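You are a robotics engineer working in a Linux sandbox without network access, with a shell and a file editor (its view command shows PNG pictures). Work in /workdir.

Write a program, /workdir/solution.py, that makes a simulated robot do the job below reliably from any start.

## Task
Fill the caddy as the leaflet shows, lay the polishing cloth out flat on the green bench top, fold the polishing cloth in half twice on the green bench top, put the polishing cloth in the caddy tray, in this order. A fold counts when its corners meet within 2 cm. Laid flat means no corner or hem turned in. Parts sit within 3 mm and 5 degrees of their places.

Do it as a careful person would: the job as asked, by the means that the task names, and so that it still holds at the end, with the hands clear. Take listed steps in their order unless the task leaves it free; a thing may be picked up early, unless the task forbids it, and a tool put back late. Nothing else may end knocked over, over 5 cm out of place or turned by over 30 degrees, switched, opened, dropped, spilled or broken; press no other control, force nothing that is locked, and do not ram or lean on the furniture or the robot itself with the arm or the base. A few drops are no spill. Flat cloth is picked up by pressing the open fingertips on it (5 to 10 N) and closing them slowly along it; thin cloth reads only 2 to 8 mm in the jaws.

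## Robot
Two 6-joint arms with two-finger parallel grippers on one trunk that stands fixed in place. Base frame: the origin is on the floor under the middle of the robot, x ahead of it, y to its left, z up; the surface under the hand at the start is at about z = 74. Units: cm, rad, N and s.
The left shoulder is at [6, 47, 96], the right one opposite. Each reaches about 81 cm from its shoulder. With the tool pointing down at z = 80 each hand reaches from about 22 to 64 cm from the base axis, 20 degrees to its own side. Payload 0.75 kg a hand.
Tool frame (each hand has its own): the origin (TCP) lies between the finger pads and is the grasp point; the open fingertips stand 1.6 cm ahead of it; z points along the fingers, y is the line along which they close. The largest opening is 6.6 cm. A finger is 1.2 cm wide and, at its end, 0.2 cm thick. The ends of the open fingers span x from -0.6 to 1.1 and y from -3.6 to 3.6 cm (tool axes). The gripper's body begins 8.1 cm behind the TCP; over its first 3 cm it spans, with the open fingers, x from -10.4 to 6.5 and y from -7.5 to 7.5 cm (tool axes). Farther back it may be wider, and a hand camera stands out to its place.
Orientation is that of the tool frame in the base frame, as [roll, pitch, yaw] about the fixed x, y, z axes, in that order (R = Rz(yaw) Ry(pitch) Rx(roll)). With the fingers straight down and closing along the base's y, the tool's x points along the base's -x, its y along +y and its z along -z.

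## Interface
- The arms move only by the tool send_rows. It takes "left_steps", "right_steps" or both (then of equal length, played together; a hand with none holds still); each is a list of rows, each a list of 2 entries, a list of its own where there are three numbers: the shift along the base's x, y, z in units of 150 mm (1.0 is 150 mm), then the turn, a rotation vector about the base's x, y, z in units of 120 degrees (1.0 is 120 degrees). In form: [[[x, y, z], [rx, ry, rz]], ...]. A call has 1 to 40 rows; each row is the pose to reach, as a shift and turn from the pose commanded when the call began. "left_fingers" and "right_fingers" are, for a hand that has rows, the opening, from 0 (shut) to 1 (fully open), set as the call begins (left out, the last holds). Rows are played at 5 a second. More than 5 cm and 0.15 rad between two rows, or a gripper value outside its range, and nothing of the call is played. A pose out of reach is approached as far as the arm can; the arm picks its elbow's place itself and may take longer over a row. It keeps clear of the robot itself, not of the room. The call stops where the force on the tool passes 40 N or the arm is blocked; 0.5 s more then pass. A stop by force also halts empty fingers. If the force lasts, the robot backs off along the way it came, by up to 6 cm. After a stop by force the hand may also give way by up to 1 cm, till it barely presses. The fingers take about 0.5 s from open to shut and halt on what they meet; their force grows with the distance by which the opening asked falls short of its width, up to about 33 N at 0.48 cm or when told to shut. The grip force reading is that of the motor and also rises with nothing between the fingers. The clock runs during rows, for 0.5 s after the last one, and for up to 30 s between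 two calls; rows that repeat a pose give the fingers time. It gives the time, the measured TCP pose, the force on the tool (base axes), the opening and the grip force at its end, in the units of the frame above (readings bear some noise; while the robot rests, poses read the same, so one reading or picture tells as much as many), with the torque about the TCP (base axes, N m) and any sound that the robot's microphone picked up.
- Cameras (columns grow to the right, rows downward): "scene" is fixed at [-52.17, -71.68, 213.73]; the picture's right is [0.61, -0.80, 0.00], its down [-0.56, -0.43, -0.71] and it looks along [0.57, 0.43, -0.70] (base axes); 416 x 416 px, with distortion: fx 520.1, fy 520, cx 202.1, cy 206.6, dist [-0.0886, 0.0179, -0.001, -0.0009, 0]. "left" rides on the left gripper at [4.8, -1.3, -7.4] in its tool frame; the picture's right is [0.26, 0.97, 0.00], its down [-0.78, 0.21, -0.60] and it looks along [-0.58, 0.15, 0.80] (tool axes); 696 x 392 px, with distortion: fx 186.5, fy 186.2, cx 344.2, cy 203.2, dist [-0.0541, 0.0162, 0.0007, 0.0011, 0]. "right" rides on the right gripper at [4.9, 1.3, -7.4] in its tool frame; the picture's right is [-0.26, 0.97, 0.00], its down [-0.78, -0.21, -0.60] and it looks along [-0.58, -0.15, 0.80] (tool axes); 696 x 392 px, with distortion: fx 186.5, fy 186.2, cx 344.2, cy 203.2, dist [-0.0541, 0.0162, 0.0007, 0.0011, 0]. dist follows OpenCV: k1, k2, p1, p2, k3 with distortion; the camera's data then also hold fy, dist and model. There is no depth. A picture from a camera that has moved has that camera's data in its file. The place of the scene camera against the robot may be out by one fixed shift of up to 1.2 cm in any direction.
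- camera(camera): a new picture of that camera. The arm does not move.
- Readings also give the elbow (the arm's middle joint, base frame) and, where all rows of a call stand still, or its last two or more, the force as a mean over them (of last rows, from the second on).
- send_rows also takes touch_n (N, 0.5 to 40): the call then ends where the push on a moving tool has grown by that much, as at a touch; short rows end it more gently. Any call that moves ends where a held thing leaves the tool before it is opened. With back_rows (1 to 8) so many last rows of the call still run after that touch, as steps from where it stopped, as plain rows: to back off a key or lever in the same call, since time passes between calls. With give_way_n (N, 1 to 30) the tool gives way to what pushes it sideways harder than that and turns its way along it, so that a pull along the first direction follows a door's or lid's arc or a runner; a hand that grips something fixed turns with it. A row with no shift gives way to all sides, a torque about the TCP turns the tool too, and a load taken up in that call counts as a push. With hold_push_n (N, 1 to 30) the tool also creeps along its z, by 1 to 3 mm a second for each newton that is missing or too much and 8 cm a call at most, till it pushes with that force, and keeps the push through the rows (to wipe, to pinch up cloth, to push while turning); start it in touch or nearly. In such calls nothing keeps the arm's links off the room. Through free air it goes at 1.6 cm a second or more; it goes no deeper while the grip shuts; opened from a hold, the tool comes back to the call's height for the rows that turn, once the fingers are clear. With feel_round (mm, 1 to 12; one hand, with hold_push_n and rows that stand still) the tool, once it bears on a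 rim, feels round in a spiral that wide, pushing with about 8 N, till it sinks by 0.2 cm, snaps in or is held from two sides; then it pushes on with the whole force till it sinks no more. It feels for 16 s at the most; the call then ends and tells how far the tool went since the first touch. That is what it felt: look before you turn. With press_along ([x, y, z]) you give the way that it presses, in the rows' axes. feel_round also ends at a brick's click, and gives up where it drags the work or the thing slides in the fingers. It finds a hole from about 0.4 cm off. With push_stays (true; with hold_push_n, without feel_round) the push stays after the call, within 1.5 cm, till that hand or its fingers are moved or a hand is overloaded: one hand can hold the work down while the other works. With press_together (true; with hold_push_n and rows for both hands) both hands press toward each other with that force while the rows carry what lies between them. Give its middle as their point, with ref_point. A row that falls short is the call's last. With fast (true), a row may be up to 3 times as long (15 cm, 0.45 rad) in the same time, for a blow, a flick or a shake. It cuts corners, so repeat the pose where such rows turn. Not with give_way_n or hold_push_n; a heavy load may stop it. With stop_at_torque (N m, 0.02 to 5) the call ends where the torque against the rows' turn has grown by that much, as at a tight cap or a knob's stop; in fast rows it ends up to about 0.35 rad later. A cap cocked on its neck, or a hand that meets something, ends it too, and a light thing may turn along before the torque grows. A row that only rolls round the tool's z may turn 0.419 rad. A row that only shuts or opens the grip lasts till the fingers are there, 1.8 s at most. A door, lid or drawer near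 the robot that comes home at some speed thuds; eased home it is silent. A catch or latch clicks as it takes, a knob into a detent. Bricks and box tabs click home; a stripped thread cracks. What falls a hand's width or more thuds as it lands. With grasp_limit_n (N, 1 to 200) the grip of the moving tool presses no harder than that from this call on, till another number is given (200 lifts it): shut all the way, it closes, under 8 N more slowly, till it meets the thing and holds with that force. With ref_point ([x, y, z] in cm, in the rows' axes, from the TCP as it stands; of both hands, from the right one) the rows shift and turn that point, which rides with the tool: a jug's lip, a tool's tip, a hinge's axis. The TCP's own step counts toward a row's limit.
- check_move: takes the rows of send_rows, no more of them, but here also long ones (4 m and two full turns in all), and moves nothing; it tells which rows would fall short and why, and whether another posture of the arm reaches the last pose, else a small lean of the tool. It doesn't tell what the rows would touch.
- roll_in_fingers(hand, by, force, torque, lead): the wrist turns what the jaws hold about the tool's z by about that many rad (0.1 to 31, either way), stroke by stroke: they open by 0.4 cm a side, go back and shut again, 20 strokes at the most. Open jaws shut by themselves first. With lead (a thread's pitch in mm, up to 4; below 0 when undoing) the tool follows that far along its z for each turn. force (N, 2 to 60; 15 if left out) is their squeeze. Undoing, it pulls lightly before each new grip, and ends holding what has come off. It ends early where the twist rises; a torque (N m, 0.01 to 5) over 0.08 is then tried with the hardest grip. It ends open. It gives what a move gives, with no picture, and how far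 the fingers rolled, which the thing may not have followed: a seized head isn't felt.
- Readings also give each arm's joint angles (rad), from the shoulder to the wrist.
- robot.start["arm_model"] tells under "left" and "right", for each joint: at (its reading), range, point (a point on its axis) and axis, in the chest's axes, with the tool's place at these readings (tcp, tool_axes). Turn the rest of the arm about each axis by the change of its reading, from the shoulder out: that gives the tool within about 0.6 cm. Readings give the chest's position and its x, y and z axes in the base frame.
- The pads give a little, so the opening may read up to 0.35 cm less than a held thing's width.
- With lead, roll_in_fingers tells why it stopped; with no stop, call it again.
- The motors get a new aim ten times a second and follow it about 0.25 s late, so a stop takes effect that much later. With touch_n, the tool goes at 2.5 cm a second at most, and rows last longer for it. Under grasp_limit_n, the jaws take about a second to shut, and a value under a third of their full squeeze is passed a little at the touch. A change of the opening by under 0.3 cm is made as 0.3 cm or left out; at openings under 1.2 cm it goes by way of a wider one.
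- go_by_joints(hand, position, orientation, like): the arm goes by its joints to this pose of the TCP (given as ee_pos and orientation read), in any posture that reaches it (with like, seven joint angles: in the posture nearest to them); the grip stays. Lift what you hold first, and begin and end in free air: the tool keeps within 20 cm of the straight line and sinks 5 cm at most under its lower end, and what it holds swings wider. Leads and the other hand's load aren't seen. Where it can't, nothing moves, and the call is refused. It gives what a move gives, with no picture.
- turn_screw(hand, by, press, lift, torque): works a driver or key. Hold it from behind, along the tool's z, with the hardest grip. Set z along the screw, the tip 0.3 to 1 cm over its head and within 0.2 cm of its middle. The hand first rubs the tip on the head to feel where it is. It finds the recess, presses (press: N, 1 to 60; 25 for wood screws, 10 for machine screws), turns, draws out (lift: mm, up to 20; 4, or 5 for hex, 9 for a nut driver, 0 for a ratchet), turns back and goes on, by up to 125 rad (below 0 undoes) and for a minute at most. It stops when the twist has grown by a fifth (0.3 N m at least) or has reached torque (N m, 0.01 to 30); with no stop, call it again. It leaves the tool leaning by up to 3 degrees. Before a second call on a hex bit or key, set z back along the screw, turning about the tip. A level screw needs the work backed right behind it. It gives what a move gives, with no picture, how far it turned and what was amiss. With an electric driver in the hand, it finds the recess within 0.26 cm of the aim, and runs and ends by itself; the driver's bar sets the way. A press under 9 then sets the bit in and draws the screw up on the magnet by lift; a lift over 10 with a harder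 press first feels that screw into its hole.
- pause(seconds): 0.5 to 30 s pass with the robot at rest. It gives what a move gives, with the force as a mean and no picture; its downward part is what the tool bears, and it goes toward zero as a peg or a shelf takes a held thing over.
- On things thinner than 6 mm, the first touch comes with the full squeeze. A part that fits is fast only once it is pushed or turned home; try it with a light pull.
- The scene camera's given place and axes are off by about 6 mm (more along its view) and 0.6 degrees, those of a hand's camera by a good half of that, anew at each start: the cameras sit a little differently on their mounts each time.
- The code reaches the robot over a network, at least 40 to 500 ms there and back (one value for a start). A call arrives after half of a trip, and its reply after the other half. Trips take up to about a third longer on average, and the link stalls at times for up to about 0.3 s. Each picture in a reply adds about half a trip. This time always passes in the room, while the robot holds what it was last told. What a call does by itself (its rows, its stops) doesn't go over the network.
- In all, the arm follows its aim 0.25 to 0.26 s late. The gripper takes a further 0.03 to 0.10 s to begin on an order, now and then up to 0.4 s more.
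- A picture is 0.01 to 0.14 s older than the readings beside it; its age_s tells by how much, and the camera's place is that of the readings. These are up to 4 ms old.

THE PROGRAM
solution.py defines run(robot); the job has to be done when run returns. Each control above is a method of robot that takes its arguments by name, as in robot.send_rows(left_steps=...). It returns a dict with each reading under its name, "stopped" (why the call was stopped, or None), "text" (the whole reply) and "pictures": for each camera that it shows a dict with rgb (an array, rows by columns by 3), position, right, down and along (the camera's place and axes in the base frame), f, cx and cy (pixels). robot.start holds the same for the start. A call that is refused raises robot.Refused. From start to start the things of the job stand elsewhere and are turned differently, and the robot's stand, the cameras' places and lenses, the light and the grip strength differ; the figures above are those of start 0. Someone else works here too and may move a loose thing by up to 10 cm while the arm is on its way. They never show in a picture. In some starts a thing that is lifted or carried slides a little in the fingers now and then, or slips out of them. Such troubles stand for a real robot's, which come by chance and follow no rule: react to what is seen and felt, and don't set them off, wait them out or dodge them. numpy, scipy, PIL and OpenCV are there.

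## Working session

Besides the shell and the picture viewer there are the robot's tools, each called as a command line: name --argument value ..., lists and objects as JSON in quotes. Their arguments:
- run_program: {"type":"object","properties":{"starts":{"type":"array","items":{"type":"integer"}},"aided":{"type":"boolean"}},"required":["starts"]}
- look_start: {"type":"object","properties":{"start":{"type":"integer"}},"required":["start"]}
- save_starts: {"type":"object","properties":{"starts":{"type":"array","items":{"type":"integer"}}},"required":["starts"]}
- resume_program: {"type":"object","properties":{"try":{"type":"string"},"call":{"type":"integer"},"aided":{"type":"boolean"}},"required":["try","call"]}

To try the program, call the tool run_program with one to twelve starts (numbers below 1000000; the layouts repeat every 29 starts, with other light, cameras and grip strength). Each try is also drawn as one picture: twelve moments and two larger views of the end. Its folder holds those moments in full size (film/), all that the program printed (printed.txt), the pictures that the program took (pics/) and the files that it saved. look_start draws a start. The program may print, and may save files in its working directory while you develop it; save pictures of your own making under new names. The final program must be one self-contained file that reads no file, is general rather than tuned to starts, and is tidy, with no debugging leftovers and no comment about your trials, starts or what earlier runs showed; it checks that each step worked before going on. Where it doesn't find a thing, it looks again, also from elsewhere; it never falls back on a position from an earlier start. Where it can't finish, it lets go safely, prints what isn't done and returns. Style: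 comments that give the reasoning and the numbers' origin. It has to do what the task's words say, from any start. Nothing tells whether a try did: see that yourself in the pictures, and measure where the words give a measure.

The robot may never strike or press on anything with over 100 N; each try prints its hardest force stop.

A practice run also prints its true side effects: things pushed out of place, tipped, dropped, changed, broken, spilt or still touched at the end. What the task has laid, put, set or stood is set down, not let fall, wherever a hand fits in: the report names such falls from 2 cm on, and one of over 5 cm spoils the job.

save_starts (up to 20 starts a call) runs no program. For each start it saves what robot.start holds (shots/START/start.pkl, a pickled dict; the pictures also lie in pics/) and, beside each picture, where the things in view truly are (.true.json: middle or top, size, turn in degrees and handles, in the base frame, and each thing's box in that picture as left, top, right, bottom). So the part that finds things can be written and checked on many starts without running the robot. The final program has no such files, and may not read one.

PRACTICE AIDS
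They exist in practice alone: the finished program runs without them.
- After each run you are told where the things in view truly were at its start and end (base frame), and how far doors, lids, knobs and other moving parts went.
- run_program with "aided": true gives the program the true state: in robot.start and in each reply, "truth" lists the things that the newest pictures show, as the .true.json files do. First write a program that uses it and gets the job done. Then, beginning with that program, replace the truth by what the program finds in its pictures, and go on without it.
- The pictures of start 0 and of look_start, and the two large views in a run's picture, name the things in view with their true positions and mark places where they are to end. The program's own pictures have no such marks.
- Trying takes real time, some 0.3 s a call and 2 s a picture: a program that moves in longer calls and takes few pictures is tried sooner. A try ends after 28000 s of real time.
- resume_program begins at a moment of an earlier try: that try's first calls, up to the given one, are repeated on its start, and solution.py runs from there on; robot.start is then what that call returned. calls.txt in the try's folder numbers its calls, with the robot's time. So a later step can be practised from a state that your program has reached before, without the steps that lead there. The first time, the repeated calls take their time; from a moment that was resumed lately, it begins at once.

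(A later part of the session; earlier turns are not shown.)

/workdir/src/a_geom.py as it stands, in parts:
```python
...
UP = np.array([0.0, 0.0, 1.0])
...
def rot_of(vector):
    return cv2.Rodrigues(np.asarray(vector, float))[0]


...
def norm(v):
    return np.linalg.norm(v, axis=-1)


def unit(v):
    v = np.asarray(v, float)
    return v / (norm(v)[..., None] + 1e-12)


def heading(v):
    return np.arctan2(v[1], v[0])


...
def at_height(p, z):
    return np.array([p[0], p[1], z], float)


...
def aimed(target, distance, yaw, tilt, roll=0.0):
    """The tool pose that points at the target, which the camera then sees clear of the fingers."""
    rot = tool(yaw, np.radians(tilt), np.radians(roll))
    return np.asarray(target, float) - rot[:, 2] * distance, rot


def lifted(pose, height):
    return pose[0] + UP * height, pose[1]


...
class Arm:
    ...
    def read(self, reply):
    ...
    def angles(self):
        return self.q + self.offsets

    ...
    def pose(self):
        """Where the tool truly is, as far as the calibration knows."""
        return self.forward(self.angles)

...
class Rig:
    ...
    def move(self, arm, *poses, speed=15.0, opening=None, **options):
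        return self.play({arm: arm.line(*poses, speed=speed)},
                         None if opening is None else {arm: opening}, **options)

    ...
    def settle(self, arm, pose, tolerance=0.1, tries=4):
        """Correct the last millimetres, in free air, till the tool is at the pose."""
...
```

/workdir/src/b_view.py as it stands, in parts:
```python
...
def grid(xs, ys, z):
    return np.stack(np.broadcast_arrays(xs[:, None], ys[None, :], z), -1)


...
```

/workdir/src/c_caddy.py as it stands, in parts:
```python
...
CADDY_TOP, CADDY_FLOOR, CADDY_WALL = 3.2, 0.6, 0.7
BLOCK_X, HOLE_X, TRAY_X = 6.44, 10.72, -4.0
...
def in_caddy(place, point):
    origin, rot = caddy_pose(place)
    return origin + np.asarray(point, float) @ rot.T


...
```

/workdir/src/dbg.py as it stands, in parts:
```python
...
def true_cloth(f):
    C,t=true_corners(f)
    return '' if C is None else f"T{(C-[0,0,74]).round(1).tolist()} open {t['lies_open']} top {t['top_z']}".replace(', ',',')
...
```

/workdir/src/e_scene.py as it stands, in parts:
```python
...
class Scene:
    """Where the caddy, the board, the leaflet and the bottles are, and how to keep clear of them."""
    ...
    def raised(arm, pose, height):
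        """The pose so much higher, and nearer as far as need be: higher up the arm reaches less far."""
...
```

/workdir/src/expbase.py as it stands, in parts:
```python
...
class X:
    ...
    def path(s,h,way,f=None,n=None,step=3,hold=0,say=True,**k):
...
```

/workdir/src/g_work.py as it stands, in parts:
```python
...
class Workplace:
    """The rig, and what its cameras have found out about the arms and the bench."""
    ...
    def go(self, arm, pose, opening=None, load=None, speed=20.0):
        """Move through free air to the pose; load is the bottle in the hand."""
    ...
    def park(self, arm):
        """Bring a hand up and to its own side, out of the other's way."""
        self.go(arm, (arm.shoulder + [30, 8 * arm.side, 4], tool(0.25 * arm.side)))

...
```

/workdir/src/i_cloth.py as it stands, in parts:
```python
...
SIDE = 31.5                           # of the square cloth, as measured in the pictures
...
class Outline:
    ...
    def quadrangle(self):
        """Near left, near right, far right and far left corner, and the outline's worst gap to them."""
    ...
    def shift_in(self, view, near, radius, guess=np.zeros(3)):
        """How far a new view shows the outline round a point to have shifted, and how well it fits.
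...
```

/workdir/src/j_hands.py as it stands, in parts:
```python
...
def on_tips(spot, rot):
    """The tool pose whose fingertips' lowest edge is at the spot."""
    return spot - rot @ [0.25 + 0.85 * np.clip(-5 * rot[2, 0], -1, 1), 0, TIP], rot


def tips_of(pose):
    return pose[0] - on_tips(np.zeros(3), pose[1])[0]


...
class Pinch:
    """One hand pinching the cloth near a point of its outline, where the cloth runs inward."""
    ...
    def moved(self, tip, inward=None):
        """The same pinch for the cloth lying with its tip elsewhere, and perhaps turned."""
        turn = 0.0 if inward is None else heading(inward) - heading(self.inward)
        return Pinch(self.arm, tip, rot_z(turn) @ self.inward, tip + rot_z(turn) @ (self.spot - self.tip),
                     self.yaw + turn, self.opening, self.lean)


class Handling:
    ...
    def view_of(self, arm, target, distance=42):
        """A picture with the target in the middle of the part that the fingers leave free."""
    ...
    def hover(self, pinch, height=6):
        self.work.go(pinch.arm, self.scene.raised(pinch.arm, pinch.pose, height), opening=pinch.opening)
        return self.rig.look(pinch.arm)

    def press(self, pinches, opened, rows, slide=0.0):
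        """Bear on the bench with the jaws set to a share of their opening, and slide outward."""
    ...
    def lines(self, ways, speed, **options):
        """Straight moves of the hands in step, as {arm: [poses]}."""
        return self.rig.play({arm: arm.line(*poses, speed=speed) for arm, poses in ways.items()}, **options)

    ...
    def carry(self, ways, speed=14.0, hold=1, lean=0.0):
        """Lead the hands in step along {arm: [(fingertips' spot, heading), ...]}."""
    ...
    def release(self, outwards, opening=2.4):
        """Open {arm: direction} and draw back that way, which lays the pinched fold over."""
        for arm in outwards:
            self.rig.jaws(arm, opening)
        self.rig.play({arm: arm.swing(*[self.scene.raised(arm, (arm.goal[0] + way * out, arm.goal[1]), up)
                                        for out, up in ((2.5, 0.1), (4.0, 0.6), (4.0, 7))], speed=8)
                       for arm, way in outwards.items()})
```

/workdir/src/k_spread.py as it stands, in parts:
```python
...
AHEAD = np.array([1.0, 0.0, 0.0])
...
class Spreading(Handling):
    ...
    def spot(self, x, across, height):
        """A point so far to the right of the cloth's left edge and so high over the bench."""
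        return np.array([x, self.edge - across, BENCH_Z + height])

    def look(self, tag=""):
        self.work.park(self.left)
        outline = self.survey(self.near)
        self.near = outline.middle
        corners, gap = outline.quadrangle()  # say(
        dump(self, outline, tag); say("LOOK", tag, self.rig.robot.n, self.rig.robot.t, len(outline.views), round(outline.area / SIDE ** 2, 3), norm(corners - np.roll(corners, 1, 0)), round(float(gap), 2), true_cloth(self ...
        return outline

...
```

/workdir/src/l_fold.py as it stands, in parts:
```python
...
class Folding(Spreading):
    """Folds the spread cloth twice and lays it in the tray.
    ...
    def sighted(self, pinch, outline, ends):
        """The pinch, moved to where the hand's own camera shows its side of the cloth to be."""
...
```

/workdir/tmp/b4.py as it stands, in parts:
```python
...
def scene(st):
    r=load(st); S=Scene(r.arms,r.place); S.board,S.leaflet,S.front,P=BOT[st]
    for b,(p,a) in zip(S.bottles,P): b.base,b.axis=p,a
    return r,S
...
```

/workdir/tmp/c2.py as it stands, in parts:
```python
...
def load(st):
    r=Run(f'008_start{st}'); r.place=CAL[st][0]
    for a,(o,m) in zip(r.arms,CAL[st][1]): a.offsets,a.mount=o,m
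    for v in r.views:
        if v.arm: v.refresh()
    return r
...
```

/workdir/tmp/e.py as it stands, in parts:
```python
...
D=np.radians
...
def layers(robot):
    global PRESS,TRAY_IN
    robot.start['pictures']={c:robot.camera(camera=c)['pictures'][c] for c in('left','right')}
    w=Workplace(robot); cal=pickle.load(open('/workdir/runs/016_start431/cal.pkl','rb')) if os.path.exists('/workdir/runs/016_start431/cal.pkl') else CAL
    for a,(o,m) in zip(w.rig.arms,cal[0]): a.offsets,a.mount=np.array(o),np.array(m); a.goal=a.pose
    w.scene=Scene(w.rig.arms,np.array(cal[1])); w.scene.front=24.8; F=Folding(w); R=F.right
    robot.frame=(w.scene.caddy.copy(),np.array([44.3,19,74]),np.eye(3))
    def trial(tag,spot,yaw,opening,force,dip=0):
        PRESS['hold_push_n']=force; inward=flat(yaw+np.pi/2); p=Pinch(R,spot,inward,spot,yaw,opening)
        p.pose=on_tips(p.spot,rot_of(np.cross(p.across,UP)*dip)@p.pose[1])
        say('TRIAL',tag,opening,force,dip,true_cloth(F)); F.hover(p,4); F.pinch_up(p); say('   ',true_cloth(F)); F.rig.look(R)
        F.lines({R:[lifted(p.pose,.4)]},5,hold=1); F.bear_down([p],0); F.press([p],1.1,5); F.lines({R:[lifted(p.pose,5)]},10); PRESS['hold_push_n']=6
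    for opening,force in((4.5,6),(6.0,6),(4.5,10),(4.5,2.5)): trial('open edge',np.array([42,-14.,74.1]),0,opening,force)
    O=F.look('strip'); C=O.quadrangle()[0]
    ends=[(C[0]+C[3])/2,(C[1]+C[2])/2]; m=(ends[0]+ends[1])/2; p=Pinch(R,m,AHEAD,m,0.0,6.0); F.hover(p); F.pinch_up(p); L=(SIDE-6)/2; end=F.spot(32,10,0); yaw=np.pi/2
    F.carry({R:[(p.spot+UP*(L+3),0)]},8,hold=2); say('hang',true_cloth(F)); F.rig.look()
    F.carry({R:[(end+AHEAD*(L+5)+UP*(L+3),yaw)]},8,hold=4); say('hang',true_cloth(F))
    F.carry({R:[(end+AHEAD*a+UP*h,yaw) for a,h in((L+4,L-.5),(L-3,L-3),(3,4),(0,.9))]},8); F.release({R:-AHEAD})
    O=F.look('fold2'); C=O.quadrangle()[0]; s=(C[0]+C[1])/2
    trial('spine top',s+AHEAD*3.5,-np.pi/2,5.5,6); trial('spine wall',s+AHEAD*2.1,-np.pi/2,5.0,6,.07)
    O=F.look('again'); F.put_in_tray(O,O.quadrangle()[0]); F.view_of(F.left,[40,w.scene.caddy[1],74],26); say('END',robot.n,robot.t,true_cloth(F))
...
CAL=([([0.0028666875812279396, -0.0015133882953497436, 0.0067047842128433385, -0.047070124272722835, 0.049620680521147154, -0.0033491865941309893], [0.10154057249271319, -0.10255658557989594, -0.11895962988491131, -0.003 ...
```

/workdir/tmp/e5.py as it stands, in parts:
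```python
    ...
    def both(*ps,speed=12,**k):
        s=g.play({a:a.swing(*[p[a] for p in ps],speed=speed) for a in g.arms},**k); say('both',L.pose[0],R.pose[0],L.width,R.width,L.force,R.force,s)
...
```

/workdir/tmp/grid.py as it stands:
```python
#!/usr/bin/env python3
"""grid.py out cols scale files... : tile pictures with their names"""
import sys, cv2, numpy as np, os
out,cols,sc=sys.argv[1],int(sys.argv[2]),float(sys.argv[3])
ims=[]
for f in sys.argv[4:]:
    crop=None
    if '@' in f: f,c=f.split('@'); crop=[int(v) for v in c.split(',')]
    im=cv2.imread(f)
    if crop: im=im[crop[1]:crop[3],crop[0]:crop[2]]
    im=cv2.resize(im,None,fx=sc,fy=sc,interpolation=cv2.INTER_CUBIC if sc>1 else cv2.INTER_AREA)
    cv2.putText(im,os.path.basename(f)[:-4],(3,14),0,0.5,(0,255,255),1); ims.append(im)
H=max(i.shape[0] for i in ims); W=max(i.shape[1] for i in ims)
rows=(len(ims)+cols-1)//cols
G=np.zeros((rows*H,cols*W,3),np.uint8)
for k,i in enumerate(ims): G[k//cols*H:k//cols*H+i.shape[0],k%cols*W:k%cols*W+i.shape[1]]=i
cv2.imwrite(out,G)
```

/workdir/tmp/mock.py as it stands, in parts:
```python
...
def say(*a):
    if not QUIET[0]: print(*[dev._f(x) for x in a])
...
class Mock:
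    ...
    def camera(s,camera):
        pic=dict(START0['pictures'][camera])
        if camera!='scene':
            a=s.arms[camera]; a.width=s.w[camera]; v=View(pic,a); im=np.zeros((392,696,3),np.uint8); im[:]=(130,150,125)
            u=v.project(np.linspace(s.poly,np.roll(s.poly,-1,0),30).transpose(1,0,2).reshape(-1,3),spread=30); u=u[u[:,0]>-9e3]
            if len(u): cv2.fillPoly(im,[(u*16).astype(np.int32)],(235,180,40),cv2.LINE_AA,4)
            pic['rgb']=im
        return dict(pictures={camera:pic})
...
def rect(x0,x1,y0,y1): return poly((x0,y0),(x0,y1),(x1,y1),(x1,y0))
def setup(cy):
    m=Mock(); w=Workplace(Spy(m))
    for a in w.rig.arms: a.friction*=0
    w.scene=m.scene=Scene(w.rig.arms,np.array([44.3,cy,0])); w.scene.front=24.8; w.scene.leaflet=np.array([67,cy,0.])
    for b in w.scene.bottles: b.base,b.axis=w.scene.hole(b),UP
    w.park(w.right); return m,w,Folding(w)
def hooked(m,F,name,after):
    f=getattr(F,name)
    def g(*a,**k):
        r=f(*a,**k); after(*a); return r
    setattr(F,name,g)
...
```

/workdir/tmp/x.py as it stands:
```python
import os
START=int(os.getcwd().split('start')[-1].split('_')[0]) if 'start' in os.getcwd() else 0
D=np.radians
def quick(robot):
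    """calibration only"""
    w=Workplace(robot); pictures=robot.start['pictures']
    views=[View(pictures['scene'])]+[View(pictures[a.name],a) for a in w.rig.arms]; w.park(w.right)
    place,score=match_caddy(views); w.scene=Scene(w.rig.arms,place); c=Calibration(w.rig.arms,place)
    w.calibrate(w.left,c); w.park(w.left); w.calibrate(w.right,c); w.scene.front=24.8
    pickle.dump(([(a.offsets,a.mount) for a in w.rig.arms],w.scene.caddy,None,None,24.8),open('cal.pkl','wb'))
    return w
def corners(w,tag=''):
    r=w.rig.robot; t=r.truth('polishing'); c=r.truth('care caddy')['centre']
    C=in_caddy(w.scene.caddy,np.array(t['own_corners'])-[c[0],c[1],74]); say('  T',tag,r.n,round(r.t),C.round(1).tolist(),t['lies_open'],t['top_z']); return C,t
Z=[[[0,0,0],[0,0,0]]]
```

```bash
cd /workdir && cat > tmp/r.py <<'E'
RUN=int(os.path.basename(os.getcwd())[:3]) if os.path.basename(os.getcwd())[:3].isdigit() else int(os.environ.get('RUN',19))
def resumed(robot,cal,cy):
    robot.start['pictures']={c:robot.camera(camera=c)['pictures'][c] for c in('left','right')}
    w=Workplace(robot)
    for a,(o,m) in zip(w.rig.arms,cal[0]): a.offsets,a.mount=np.array(o),np.array(m); a.goal=a.pose
    w.scene=Scene(w.rig.arms,np.array(cal[1])); w.scene.front=24.8
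    robot.frame=(w.scene.caddy.copy(),np.array([44.3,cy,74]),np.eye(3))
    return w,Folding(w)
def grab(F,p,steps=1,scoop=0.0,dip=0.0):
    """pinch with options; returns the spot where the jaws ended"""
    a=p.arm; pose=on_tips(p.spot,rot_of(np.cross(p.across,UP)*dip)@p.pose[1]); pose=lifted(pose,dip*p.opening/2-(.1 if dip else 0))
    F.lines({a:[lifted(pose,1.2)]},9,hold=1); F.rig.settle(a,lifted(pose,1.2),.25,2); F.lines({a:[lifted(pose,-.15)]},4,hold=1,free=False)
    F.press([p],1,5); say('  pressed',tips_of(a.pose)-p.spot,a.force[2])
    for k in range(steps):
        F.press([p],1-(k+1)/steps,3,slide=-scoop*p.opening/2/steps); say('   step',a.width,a.grip,tips_of(a.pose)-p.spot,F.rig.robot.t)
    say('  shut',true_cloth(F)); F.lines({a:[lifted(a.pose,2.5)]},6,hold=1); say('  up',a.width,a.grip,true_cloth(F))
E
cat > tmp/e14.py <<'E'
def experiment(w,F):
    robot=w.rig.robot; L=F.left; V=VARIANTS[RUN]; say('VARIANT',V)
    F.near=F.spot(43,9.5,0); O=F.look('strip'); C=O.quadrangle()[0]; w.park(w.right)
    spine=(C[1]+C[2])/2; along=unit(C[2]-C[1]+C[3]-C[0]); inward=np.cross(UP,along)
    p=Pinch(L,spine,inward,spine+inward*V['off'],heading(along)-np.pi/2,V['w'])
    p=F.sighted(p,O,[(C[0]+C[1])/2,(C[2]+C[3])/2]); say('before',true_cloth(F))
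    grab(F,p,V['steps']); F.rig.look(L); n=(SIDE-V['w'])/2; yaw=-np.pi/2; end=F.spot(33,17.5-V['off'],0)
    F.carry({L:[(p.spot+UP*7,yaw)]},6); say('hang',true_cloth(F))
    F.carry({L:[(p.spot+UP*(n+4),yaw),(end+AHEAD*(n+3)+UP*(n+4),yaw)]},7,hold=4); say('hang',true_cloth(F))
    w.go(w.right,aimed(F.spot(40,9,10),26,1.4,70),opening=0); F.rig.look(w.right)
    F.carry({L:[(end+AHEAD*a+UP*h,yaw) for a,h in((n+3,n-.5),(n-3,n-3),(3,4),(0,.9))]},7); say('laid',true_cloth(F)); F.rig.look(w.right)
    F.release({L:-AHEAD}); F.rig.look(w.right); F.near=F.spot(38,9.5,0)
    O=F.look('fold2'); C=O.quadrangle()[0]; w.park(w.right)
    s=(C[0]+C[1])/2; inward=np.cross(UP,unit(C[1]-C[0])); W=V['w2']
    p=Pinch(L,s,inward,s+inward*(W/2-.7),heading(inward)-np.pi/2,W)
    shift,fit=O.shift_in(F.hover(p),s,10.0); p=p.moved(s+shift); say('hover',shift,fit)
    grab(F,p,V['steps2'],V['scoop'],V['dip']); F.rig.look(L)
    n=SIDE/2-W+.7; end=in_caddy(F.scene.caddy,(TRAY_X+SIDE/4-n,0,CADDY_FLOOR)); high=UP*(n+CADDY_TOP+4.5)
    F.carry({L:[(tips_of(L.pose)+inward*3+high*.8,yaw),(at_height(p.spot+inward*4,74)+high,yaw),(end+AHEAD*(n+1)+high,yaw)]},8,hold=4); say('over',true_cloth(F))
    w.go(w.right,aimed(F.spot(42,-10,10),34,1.3,68),opening=0); F.rig.look(w.right)
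    F.carry({L:[(end+AHEAD*a+UP*h,yaw) for a,h in((n+1,n+1),(n-3,n-2),(3,4),(0,1.0))]},6); say('placed',true_cloth(F)); F.rig.look(w.right)
    F.rig.move(L,(L.goal[0]-AHEAD*2.2,L.goal[1]),opening=5,speed=6,hold=2); F.rig.move(L,F.scene.raised(L,L.goal,9),speed=8)
    F.view_of(L,[40,w.scene.caddy[1],74],24); say('END',robot.n,robot.t,true_cloth(F))
VARIANTS={19:dict(off=6,w=6.5,steps=1,w2=5,steps2=4,scoop=1,dip=.1),20:dict(off=6,w=6.5,steps=7,w2=5,steps2=1,scoop=0,dip=.1)}
def main(robot):
    experiment(*resumed(robot,CAL,19))
E
python3 - <<'E' >> tmp/e14.py
import pickle
c=pickle.load(open('/workdir/runs/017_start437/cal.pkl','rb')); print('CAL=',([(o.tolist(),m.tolist()) for o,m in c[0]],c[1].tolist()))
E
cat tmp/mock.py; cat build.sh; grep -n "TRAY_X\|CADDY_FLOOR *[,=]\|CADDY_HALF *[,=]" src/c_caddy.py | head
```

```text
import sys; sys.path.insert(0,'/workdir/tmp')
from dev import *
import warnings; warnings.simplefilter('ignore')
os.makedirs('/tmp/mock',exist_ok=True); os.chdir('/tmp/mock')
import dev
exec(open('/workdir/src/dbg.py').read(),dev.__dict__)
from dev import *
QUIET=[False]
def say(*a):
    if not QUIET[0]: print(*[dev._f(x) for x in a])
dev.say=say
class Mock:
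    Refused=RuntimeError
    def __init__(s):
        s.start=START0; s.arms={n:Arm(n,START0) for n in('left','right')}; s.t=0; s.poly=None; s.minq4=9; s.on=None; s.w={'left':6.6,'right':6.6}; s.scene=None; s.gap=99
    def reply(s):
        r=dict(stopped=None,text='',time_s=s.t,truth=[dict(name='care caddy',centre=[44.3,s.scene.caddy[1],75],yaw=-90),dict(name='polishing',own_corners=s.poly[:4].tolist(),lies_open=1,top_z=74)] if s.poly is not None else [])
        for n,a in s.arms.items():
            p,R=a.pose; r.update({n+'_ee_pos':p,n+'_orientation':Rotation.from_matrix(R).as_euler('xyz'),n+'_joint angles':np.insert(a.q,2,0),n+'_gripper_width':s.w[n],n+'_grip_force':20,n+'_force':[0,0,9]})
        return r
    def send_rows(s,**k):
        base={}; msgs={}
        for n,a in s.arms.items():
            if n+'_fingers' in k: s.w[n]=k[n+'_fingers']*6.6 or (.2 if a.pose[0][2]<79 or s.w[n]==.2 else 0)
            if n+'_steps' in k: base[n]=a.pose; rows=len(k[n+'_steps']); assert rows<=40
        def warn(key,v,*a):
            if key not in msgs or v<msgs[key][0]: msgs[key]=(round(v,1),*a)
        for i in range(rows):
            for n,(p,R) in base.items():
                a=s.arms[n]; d,r=k[n+'_steps'][i]
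                q=a.inverse((p+np.array(d)*15,rot_of(np.array(r)*D(120))@R),a.q)
                if q is None: warn('unreachable '+n,0,p+np.array(d)*15); continue
                if np.abs(q-a.q).max()>.45: warn('jump '+n,-np.abs(q-a.q).max(),a.q,q,a.pose[0])
                if (q<a.limits[:,0]+.03).any() or (q>a.limits[:,1]-.03).any(): warn('limit '+n,0,q)
                a.q=q
                if s.scene:
                    b=hand_balls(s.w[n]); g=s.scene.clearance([a.pose],b[b[:,2]<-3])[0]
                    if g<1: warn('gap '+n,g,a.pose[0])
            b=hand_balls(3); A=[x.pose[0]+b[:,:3]@x.pose[1].T for x in s.arms.values()]; g=(norm(A[0][:,None]-A[1])-b[:,3]-b[:,3:]).min()
            if g<2: warn('hands',g,a.pose[0])
        for key,v in msgs.items(): print('  MOCK',key,*v)
        s.t+=rows/5+.7; return s.reply()
    def camera(s,camera):
        pic=dict(START0['pictures'][camera])
        if camera!='scene':
            a=s.arms[camera]; a.width=s.w[camera]; v=View(pic,a); im=np.zeros((392,696,3),np.uint8); im[:]=(130,150,125)
            u=v.project(np.linspace(s.poly,np.roll(s.poly,-1,0),30).transpose(1,0,2).reshape(-1,3),spread=30); u=u[u[:,0]>-9e3]
            if len(u): cv2.fillPoly(im,[(u*16).astype(np.int32)],(235,180,40),cv2.LINE_AA,4)
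            pic['rgb']=im
        return dict(pictures={camera:pic})
def poly(*p): return np.c_[np.array(p,float),np.full(len(p),74.1)]
def rect(x0,x1,y0,y1): return poly((x0,y0),(x0,y1),(x1,y1),(x1,y0))
def setup(cy):
    m=Mock(); w=Workplace(Spy(m))
    for a in w.rig.arms: a.friction*=0
    w.scene=m.scene=Scene(w.rig.arms,np.array([44.3,cy,0])); w.scene.front=24.8; w.scene.leaflet=np.array([67,cy,0.])
    for b in w.scene.bottles: b.base,b.axis=w.scene.hole(b),UP
    w.park(w.right); return m,w,Folding(w)
def hooked(m,F,name,after):
    f=getattr(F,name)
    def g(*a,**k):
        r=f(*a,**k); after(*a); return r
    setattr(F,name,g)
if __name__=='__main__':
  for cy in map(int,sys.argv[1:]):
    print('=====',cy); m,w,F=setup(cy); e=F.edge
    def apex(ways):
        if list(ways)==[F.right] and m.w['left']==.2: m.poly=poly((34,e-25),(50,e-38),(57,e-30),(48,e-2))
    hooked(m,F,'release',apex)
    for P in (poly((47,cy-42),(40,cy-49),(38,cy-58),(50,cy-63),(56,cy-53),(53,cy-48)), poly((32,e-4),(37,e-19),(60,e-32),(64,e-29),(61,e-15),(46,e+.5)),poly((36,e-8),(41,e-23),(60,e-32),(65,e-29),(64,e-19),(50,e-3.5)),poly((28,e),(28,e-31),(59,e-31),(59,e-6),(52,e))):
        m.poly=P; t=time.time(); O=F.look('x'); t1=time.time(); F.spread_more(O,0); print('cpu',t1-t,time.time()-t1)
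    F.release=lambda *a:Handling.release(F,*a)
    m.poly=rect(27,58.5,e,e-31.5); O=F.look('f'); F.fold_once(O,O.quadrangle()[0])
    m.poly=rect(29.3,45,e,e-31.5); O=F.look('1'); C=O.quadrangle()[0]; F.fold_again(O,C,6); F.flip(O,C)
    for P in (rect(27.5,43.3,e,e-16),rect(29.3,45,e-2,e-18)):
        m.poly=P; O=F.look('2'); F.put_in_tray(O,O.quadrangle()[0]); print(m.t)
#!/bin/sh
cat src/[a-z]_*.py src/dbg.py "$1" > solution.py && python3 -m py_compile solution.py && (python3 -m pyflakes solution.py 2>/dev/null | head)
7:CADDY_HALF = np.array([15.0, 11.0])
8:CADDY_TOP, CADDY_FLOOR, CADDY_WALL = 3.2, 0.6, 0.7
9:BLOCK_X, HOLE_X, TRAY_X = 6.44, 10.72, -4.0
30:    high = (np.array([*CADDY_HALF, CADDY_TOP]) - eye) / way
70:    (x, y), top = CADDY_HALF, CADDY_TOP
```

```bash
cd /workdir && cat > tmp/mock3.py <<'E'
from mock import *
src=open('/workdir/tmp/r.py').read()+open('/workdir/tmp/'+sys.argv[1]).read()
for run in sys.argv[2:]:
    os.environ['RUN']=run; exec(src,dev.__dict__); print('=====',run)
    m,w,F=setup(19); e=F.edge; m.poly=rect(28.3,59.5,2,-13)
    def after(*a): m.poly=rect(30,46,1.3,-14.3)
    hooked(m,F,'release',after)
    dev.experiment(w,F); print('time',m.t)
E
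cd tmp && python3 mock3.py e14.py 19 2>&1 | cut -c1-170 | grep -vE "^(  shut|  up|   step|hang|laid|before)" ; cd .. && cat tmp/x.py tmp/r.py tmp/e14.py > tmp/e.py && ./build.sh tmp/e.py
```

```text
===== 19
VARIANT {'off': 6, 'w': 6.5, 'steps': 1, 'w2': 5, 'steps2': 4, 'scoop': 1, 'dip': 0.1}
LOOK strip 6 12.6 2 0.48 [31.47, 15.21, 31.17, 14.95] 0.33 T[[28.3,2.0,0.1],[28.3,-13.0,0.1],[59.5,-13.0,0.1],[59.5,2.0,0.1]] open 1 top 74
  sighted left 9 [-0.2, 0.0] [0.0, 0.0] 0.0 [0.9800000190734863, 0.9300000071525574] [44.04, -7.02, 74.2] 36.1
  pressed [-0.0, 0.0, -0.15] 9
LOOK fold2 27 63.3 1 0.26 [16.15, 15.8, 16.14, 15.8] 0.16 T[[30.0,1.3,0.1],[30.0,-14.3,0.1],[46.0,-14.3,0.1],[46.0,1.3,0.1]] open 1 top 74
hover [0.0, 0.0, 0.0] 0.9900000095367432
  pressed [0.0, 0.0, 0.0] 9
over T[[30.0,1.3,0.1],[30.0,-14.3,0.1],[46.0,-14.3,0.1],[46.0,1.3,0.1]] open 1 top 74
placed T[[30.0,1.3,0.1],[30.0,-14.3,0.1],[46.0,-14.3,0.1],[46.0,1.3,0.1]] open 1 top 74
END 48 112.1 T[[30.0,1.3,0.1],[30.0,-14.3,0.1],[46.0,-14.3,0.1],[46.0,1.3,0.1]] open 1 top 74
time 112.1
```

```bash
cd /workdir && python3 - <<'E'
s=open('tmp/e14.py').read()
a=s.index("    F.near=F.spot(43,9.5,0)"); b=s.index("    O=F.look('fold2')")
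t=s[a:b].replace("; w.park(w.right)","").replace("Pinch(L,","Pinch(R,").replace("heading(along)-np.pi/2","heading(along)+np.pi/2").replace("look(L)","look(R)").replace("{L:","{R:").replace("yaw=-np.pi/2","yaw=np.pi/2")
t=t.replace("w.go(w.right,aimed(F.spot(40,9,10),26,1.4,70),opening=0)","w.go(L,aimed(F.spot(42,9,8),26,-1.2,55),opening=0)").replace("look(w.right)","look(L)")
s=s[:a]+"    R=F.right\n"+t+"    yaw=-np.pi/2\n"+s[b:]
open('tmp/e14.py','w').write(s)
E
cd tmp && python3 mock3.py e14.py 19 2>&1 | cut -c1-170 | grep -vE "^(  shut|  up|   step|hang|laid|before)" ; cd .. && cat tmp/x.py tmp/r.py tmp/e14.py > tmp/e.py && ./build.sh tmp/e.py
```

```text
===== 19
VARIANT {'off': 6, 'w': 6.5, 'steps': 1, 'w2': 5, 'steps2': 4, 'scoop': 1, 'dip': 0.1}
LOOK strip 6 12.6 2 0.48 [31.47, 15.21, 31.17, 14.95] 0.33 T[[28.3,2.0,0.1],[28.3,-13.0,0.1],[59.5,-13.0,0.1],[59.5,2.0,0.1]] open 1 top 74
  sighted right 8 [0.0, 0.0] [0.0, 0.0] 0.0 [0.9399999976158142, 0.9700000286102295] [44.04, -7.02, 74.2] 0.0
  pressed [-0.0, -0.0, -0.15] 9
LOOK fold2 26 52.8 1 0.26 [16.15, 15.8, 16.14, 15.8] 0.16 T[[30.0,1.3,0.1],[30.0,-14.3,0.1],[46.0,-14.3,0.1],[46.0,1.3,0.1]] open 1 top 74
hover [0.0, 0.0, 0.0] 0.9900000095367432
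  pressed [-0.0, 0.0, 0.0] 9
over T[[30.0,1.3,0.1],[30.0,-14.3,0.1],[46.0,-14.3,0.1],[46.0,1.3,0.1]] open 1 top 74
placed T[[30.0,1.3,0.1],[30.0,-14.3,0.1],[46.0,-14.3,0.1],[46.0,1.3,0.1]] open 1 top 74
END 47 101.6 T[[30.0,1.3,0.1],[30.0,-14.3,0.1],[46.0,-14.3,0.1],[46.0,1.3,0.1]] open 1 top 74
time 101.6
```

resume_program --try "017_start437" --call 132 --aided true

```text
start 437: the program ran to its end; ended at 415 s after 50 calls; force stops 0; side effects: none; picture: runs/019_start437/film.png
truly, at the start (base frame, cm): lemon oil bottle middle [52.3, 42.8, 79.9], turned -121.0 degrees; paste wax jar middle [31.7, 42.3, 78.2], turned -119.0 degrees; nut lubricant stick middle [61.7, 42.2, 78.0], turned 82.0 degrees; lacquer gloss bottle middle [56.8, 35.3, 80.7], turned -30.0 degrees; string cleaner bottle middle [46.1, 39.6, 79.7], turned 16.0 degrees; polishing cloth middle [46.0, -33.5, 76.1], its own corners [[41.6, -28.0, 74.1], [36.8, -35.5, 75.7], [53.8, -36.6, 74.1], [52.8, -22.1, 74.1]], 23% lying open; green bench top top [64.8, -1.5, 74.0], turned 90.0 degrees; caddy tray top [40.3, 19.0, 74.6], turned -90.0 degrees; care caddy middle [44.3, 19.0, 75.6], turned -90.0 degrees
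truly, at the end (base frame, cm): lemon oil bottle middle [52.3, 42.8, 79.9], turned -121.0 degrees; paste wax jar middle [31.7, 42.3, 78.2], turned -119.0 degrees; nut lubricant stick middle [61.7, 42.2, 78.0], turned 82.0 degrees; lacquer gloss bottle middle [56.8, 35.3, 80.7], turned -30.0 degrees; string cleaner bottle middle [46.1, 39.6, 79.7], turned 16.0 degrees; polishing cloth middle [42.0, 19.7, 75.8], its own corners [[41.5, 22.6, 75.1], [48.8, 24.9, 74.7], [48.4, 26.7, 74.7], [48.7, 25.7, 76.1]], 23% lying open; green bench top top [64.8, -1.5, 74.0], turned 90.0 degrees; caddy tray top [40.3, 19.0, 74.6], turned -90.0 degrees; care caddy middle [44.3, 19.0, 75.6], turned -90.0 degrees; brown work board middle [44.1, 38.5, 74.6], turned -90.0 degrees; caddy leaflet middle [79.4, 20.9, 87.3], turned -88.0 degrees
```

resume_program --try "017_start437" --call 132 --aided true

```text
start 437: the program ran to its end; ended at 416 s after 53 calls; force stops 1, the hardest at 40 N; side effects: none; picture: runs/020_start437/film.png
truly, at the start (base frame, cm): lemon oil bottle middle [52.3, 42.8, 79.9], turned -121.0 degrees; paste wax jar middle [31.7, 42.3, 78.2], turned -119.0 degrees; nut lubricant stick middle [61.7, 42.2, 78.0], turned 82.0 degrees; lacquer gloss bottle middle [56.8, 35.3, 80.7], turned -30.0 degrees; string cleaner bottle middle [46.1, 39.6, 79.7], turned 16.0 degrees; polishing cloth middle [46.0, -33.5, 76.1], its own corners [[41.6, -28.0, 74.1], [36.8, -35.5, 75.7], [53.8, -36.6, 74.1], [52.8, -22.1, 74.1]], 23% lying open; green bench top top [64.8, -1.5, 74.0], turned 90.0 degrees; caddy tray top [40.3, 19.0, 74.6], turned -90.0 degrees; care caddy middle [44.3, 19.0, 75.6], turned -90.0 degrees
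truly, at the end (base frame, cm): lemon oil bottle middle [52.3, 42.8, 79.9], turned -121.0 degrees; paste wax jar middle [31.7, 42.3, 78.2], turned -119.0 degrees; nut lubricant stick middle [61.7, 42.2, 78.0], turned 82.0 degrees; lacquer gloss bottle middle [56.8, 35.3, 80.7], turned -30.0 degrees; string cleaner bottle middle [46.1, 39.6, 79.7], turned 16.0 degrees; polishing cloth middle [42.6, 21.4, 75.8], its own corners [[47.6, 28.1, 74.8], [48.0, 28.4, 74.7], [45.6, 26.8, 74.7], [49.9, 28.0, 75.8]], 23% lying open; green bench top top [64.8, -1.5, 74.0], turned 90.0 degrees; caddy tray top [40.3, 19.0, 74.6], turned -90.0 degrees; care caddy middle [44.3, 19.0, 75.6], turned -90.0 degrees; brown work board middle [44.1, 38.5, 74.6], turned -90.0 degrees; caddy leaflet middle [79.4, 20.9, 87.3], turned -88.0 degrees
```

```bash
cd /workdir; for r in 019 020; do cat runs/${r}_start437/log.txt | cut -c1-200; done
```

```text
VARIANT {'off': 6, 'w': 6.5, 'steps': 1, 'w2': 5, 'steps2': 4, 'scoop': 1, 'dip': 0.1}
LOOK strip 7 312.2 2 0.5 [31.83, 15.36, 31.78, 15.6] 0.57 
  sighted right 9 [-0.6, 0.0] [0.2, -0.2] -0.2 [0.7599999904632568, 0.8899999856948853] [43.79, -7.37, 74.2] 0.0
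before T[[28.4,2.2,0.1],[28.2,1.7,0.1],[59.6,1.3,0.1],[59.2,0.9,1.2]] open 0.52 top 75.4
  pressed [0.19, 0.12, 0.11] 10.6
   step 0.32 11.6 [0.31, 0.42, 0.12] 329.0
  shut T[[30.7,1.2,0.2],[30.1,0.6,0.1],[59.0,0.3,0.1],[57.3,-0.5,1.2]] open 0.43 top 77.1
  up 0.32 11.5 T[[30.9,1.2,0.2],[30.2,0.5,0.1],[58.6,0.3,0.1],[56.8,-0.4,1.2]] open 0.43 top 78.1
hang T[[33.9,0.4,0.2],[33.2,-0.2,0.1],[55.5,0.2,0.1],[53.7,-0.6,1.2]] open 0.34 top 83.8
hang T[[47.1,-1.2,2.2],[47.2,-2.4,0.9],[49.8,-0.9,1.1],[50.7,-2.0,3.0]] open 0.09 top 92.8
laid T[[45.1,-0.6,0.1],[47.7,-3.2,0.1],[47.7,-0.8,0.4],[45.7,-0.8,1.4]] open 0.25 top 78.1
LOOK fold2 28 361.5 1 0.27 [17.53, 15.93, 16.15, 16.11] 1.28 T[[45.1,-0.6,0.1],[47.7,-3.1,0.1],[47.4,-1.0,0.4],[45.3,-0.9,1.4]] open 0.28 top 76.8
hover [0.0, -0.8, 0.0] 0.8500000238418579
  pressed [-0.02, 0.06, -0.13] 11.0
   step 3.78 1.8 [-0.33, -0.03, -0.19] 379.4
   step 2.46 0.2 [0.33, -0.33, -0.23] 380.7
   step 1.12 0.0 [0.95, -0.47, -0.19] 382.0
   step 0.32 32.9 [1.36, -0.68, -0.16] 383.8
  shut T[[45.0,-0.5,0.1],[47.6,-3.1,0.1],[47.1,-0.9,0.3],[44.6,-0.9,1.4]] open 0.25 top 77.1
  up 0.29 33.2 T[[45.1,-0.5,0.1],[47.9,-3.1,0.1],[47.4,-1.0,0.3],[45.0,-0.9,1.4]] open 0.24 top 78.0
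over T[[45.6,24.6,6.8],[49.0,23.6,5.0],[49.2,24.4,5.1],[49.6,24.9,7.9]] open 0.1 top 97.1
placed T[[41.7,22.4,1.1],[49.0,24.8,0.7],[48.5,26.4,0.7],[48.8,25.5,2.1]] open 0.21 top 78.7
END 50 414.2 T[[41.7,22.4,1.1],[49.0,24.8,0.7],[48.6,26.6,0.7],[48.9,25.6,2.1]] open 0.23 top 78.1
VARIANT {'off': 6, 'w': 6.5, 'steps': 7, 'w2': 5, 'steps2': 1, 'scoop': 0, 'dip': 0.1}
LOOK strip 7 312.2 2 0.5 [31.84, 15.31, 31.79, 15.62] 0.57 
  sighted right 9 [-0.6, 0.2] [0.2, -0.2] -0.21 [0.800000011920929, 0.8999999761581421] [43.8, -7.34, 74.2] 0.0
before T[[28.4,2.2,0.1],[28.2,1.7,0.1],[59.6,1.3,0.1],[59.2,0.9,1.2]] open 0.52 top 75.4
  pressed [-0.15, -0.04, 0.13] 9.0
   step 5.41 1.7 [-0.07, -0.02, 0.12] 324.4
   step 4.48 2.5 [0.0, -0.0, 0.1] 326.4
   step 3.55 1.4 [-0.03, 0.04, 0.11] 328.4
   step 2.85 0.0 [0.04, 0.04, 0.11] 330.4
   step 1.7 2.6 [0.06, 0.07, 0.1] 332.2
   step 1.06 8.7 [-0.01, 0.12, 0.1] 333.7
   step 0.32 28.4 [-0.15, 0.17, 0.09] 335.4
  shut T[[31.1,1.8,0.2],[30.5,1.1,0.1],[59.1,0.7,0.1],[57.6,0.3,1.2]] open 0.43 top 78.2
  up 0.29 32.6 T[[31.3,1.8,0.2],[30.7,1.1,0.1],[59.1,0.7,0.1],[57.3,0.4,1.2]] open 0.43 top 79.0
hang T[[35.0,1.9,0.3],[34.3,1.2,0.1],[56.9,0.6,0.1],[55.0,0.4,1.2]] open 0.36 top 83.0
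hang T[[48.2,0.5,3.6],[49.1,0.6,3.1],[49.7,0.5,0.1],[50.5,1.2,2.9]] open 0.09 top 91.9
laid T[[43.0,-1.6,0.1],[45.7,-1.1,0.1],[46.6,0.1,0.1],[45.7,0.2,1.9]] open 0.25 top 77.4
LOOK fold2 34 367.9 1 0.26 [15.89, 15.07, 17.48, 15.79] 1.93 T[[42.8,-1.5,0.1],[45.5,-1.0,0.1],[46.6,0.1,0.1],[45.2,0.2,1.8]] open 0.27 top 76.9
hover [0.0, -0.4, 0.0] 0.8799999952316284
  pressed [-0.04, -0.1, -0.15] 9.9
   step 0.29 33.0 [-0.28, -0.31, -0.16] 385.4
  shut T[[41.9,-1.3,0.1],[44.6,-0.9,0.1],[47.6,-0.0,0.1],[44.6,0.1,1.2]] open 0.26 top 76.6
  up 0.29 33.2 T[[41.9,-1.3,0.1],[44.7,-0.9,0.1],[47.7,-0.0,0.1],[44.7,0.1,1.2]] open 0.26 top 78.4
over T[[48.1,27.6,8.1],[48.6,27.8,8.0],[49.6,28.1,4.7],[49.9,28.4,7.9]] open 0.1 top 96.4
placed T[[47.8,28.0,0.9],[48.2,28.3,0.7],[45.8,26.7,0.7],[50.0,27.9,1.8]] open 0.23 top 78.3
END 53 415.8 T[[47.8,28.0,0.8],[48.2,28.3,0.7],[45.8,26.7,0.7],[50.1,27.9,1.8]] open 0.23 top 78.4
```

```bash
cd /workdir && ls runs/019_start437/pics runs/020_start437/pics | grep png | tr '\n' ' '; python3 - <<'E'
import glob,subprocess
F=[]
for r in ('019','020'):
    f=sorted(glob.glob(f'/workdir/runs/{r}_start437/pics/*.png')); print(len(f))
    F+=[x+'@150,0,550,300' for x in f[5:]]
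subprocess.run(['python3','tmp/grid.py','/workdir/tmp/v.png','5','0.95']+F)
E
```

```text
164_right.png 165_left.png 166_right.png 169_right.png 172_right.png 174_right.png 182_right.png 186_left.png 189_left.png 192_left.png 195_right.png 199_left.png 209_left.png 213_right.png 215_right.png 219_left.png 165_right.png 166_left.png 167_right.png 170_right.png 172_right.png 174_right.png 188_right.png 193_left.png 195_left.png 199_left.png 202_right.png 205_left.png 213_left.png 217_right.png 219_right.png 223_left.png 16
16
```

View /workdir/tmp/v.png

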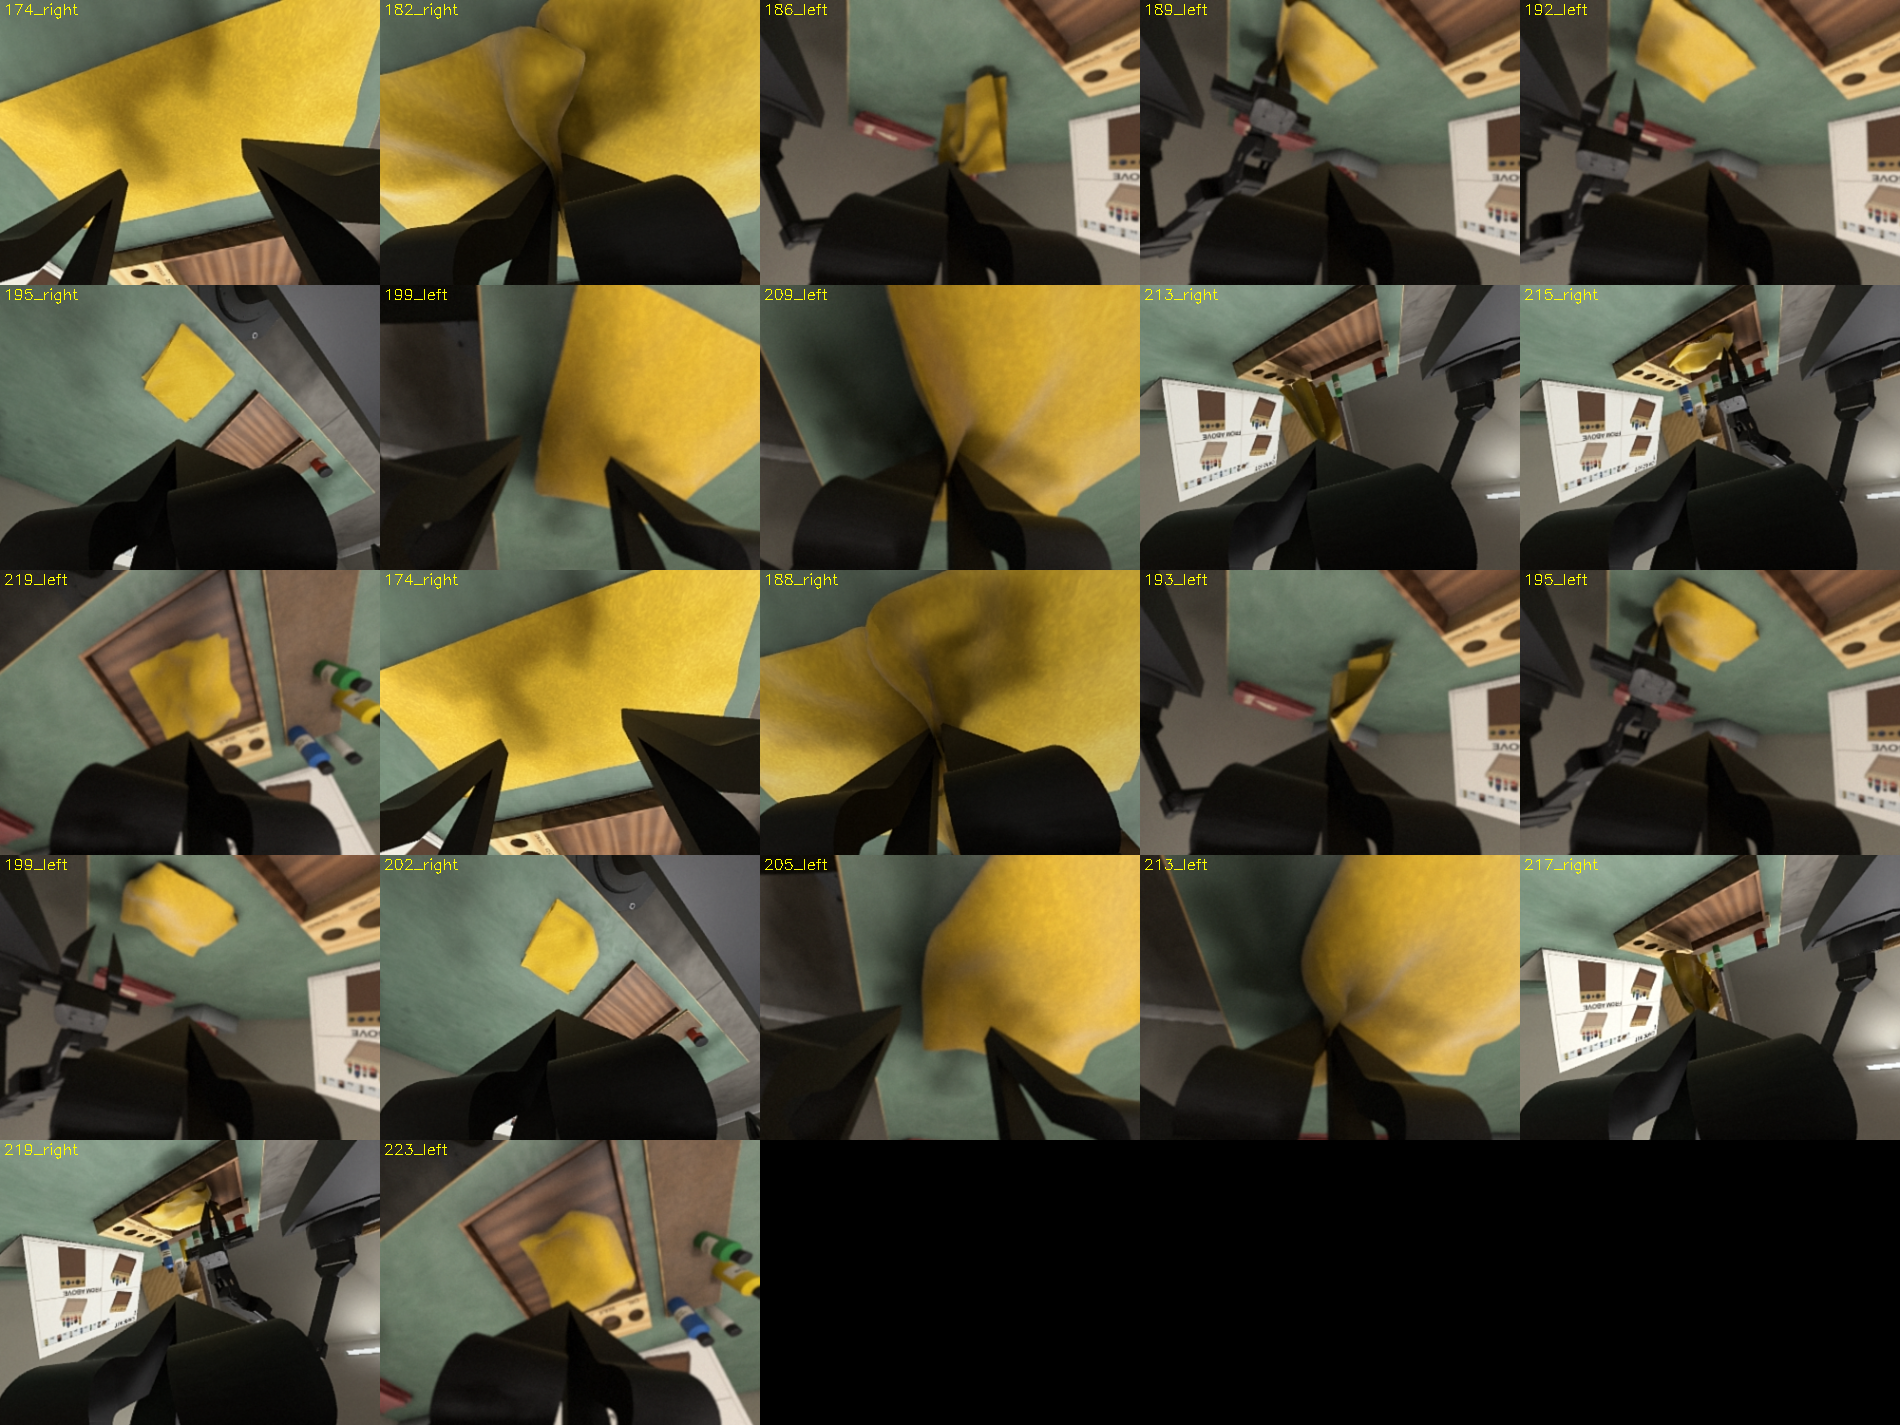

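```bash
cd /workdir
cat > tmp/e15.py <<'E'
def experiment(w,F):
    robot=w.rig.robot; L,R=F.left,F.right; V=VARIANTS[RUN]; say('VARIANT',V)
    F.near=F.spot(43,9.5,0); O=F.look('strip'); C=O.quadrangle()[0]; W=V['w']
    s,t=[C[a]+(C[b]-C[a])*V['at'] for a,b in((1,0),(2,3))]; inward=unit(t-s); yaw=heading(inward)+np.pi/2
    p=Pinch(R,s,inward,s+inward*(W/2-.7),yaw,W)
    shift,fit=O.shift_in(F.hover(p),s,10.0); p=p.moved(s+shift); t=t+shift; say('hover',shift,fit,true_cloth(F))
    grab(F,p,V['steps'],V['scoop'],V['dip']); F.rig.look(R)
    w.go(L,aimed(F.spot(42,9,6),26,-1.2,55),opening=0)
    d=W-.7; a,b=at_height(p.tip+inward*d,74),at_height(t-inward*d,74); n=norm(b-a)/2
    arc=lambda angles:{R:[((a+b)/2-inward*n*np.cos(D(x))+UP*(.8+V['high']*n*np.sin(D(x))),yaw) for x in angles]}
    for angles in((25,50),(70,90),(110,135),(160,180)): F.carry(arc(angles),7); say('arc',angles[-1],true_cloth(F)); F.rig.look(L)
    F.rig.move(R,F.scene.raised(R,(R.goal[0]+inward*1.5,R.goal[1]),0),opening=4,speed=6,hold=2); say('open',true_cloth(F)); F.rig.move(R,F.scene.raised(R,R.goal,9),speed=8); F.rig.look(L)
    F.near=F.spot(52,9.5,0); O=F.look('fold2')
VARIANTS={21:dict(w=4.5,at=.5,steps=4,scoop=1.3,dip=.1,high=.85),22:dict(w=4.5,at=.5,steps=1,scoop=0,dip=.17,high=.85)}
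def main(robot):
    experiment(*resumed(robot,CAL,19))
E
tail -1 tmp/e14.py >> tmp/e15.py; cd tmp && python3 mock3.py e15.py 21 2>&1 | cut -c1-170 | grep -vE "^(  shut|  up|   step|hang|laid|before|arc)" ; cd .. && cat tmp/x.py tmp/r.py tmp/e15.py > tmp/e.py && ./build.sh tmp/e.py
```

```text
===== 21
VARIANT {'w': 4.5, 'at': 0.5, 'steps': 4, 'scoop': 1.3, 'dip': 0.1, 'high': 0.85}
LOOK strip 6 12.6 2 0.48 [31.47, 15.21, 31.17, 14.95] 0.33 T[[28.3,2.0,0.1],[28.3,-13.0,0.1],[59.5,-13.0,0.1],[59.5,2.0,0.1]] open 1 top 74
hover [0.0, 0.0, 0.0] 0.9399999976158142 T[[28.3,2.0,0.1],[28.3,-13.0,0.1],[59.5,-13.0,0.1],[59.5,2.0,0.1]] open 1 top 74
  pressed [-0.0, -0.0, -0.03] 9
open T[[28.3,2.0,0.1],[28.3,-13.0,0.1],[59.5,-13.0,0.1],[59.5,2.0,0.1]] open 1 top 74
LOOK fold2 34 60.9 2 0.48 [31.35, 14.95, 31.43, 15.12] 0.23 T[[28.3,2.0,0.1],[28.3,-13.0,0.1],[59.5,-13.0,0.1],[59.5,2.0,0.1]] open 1 top 74
time 60.9
```

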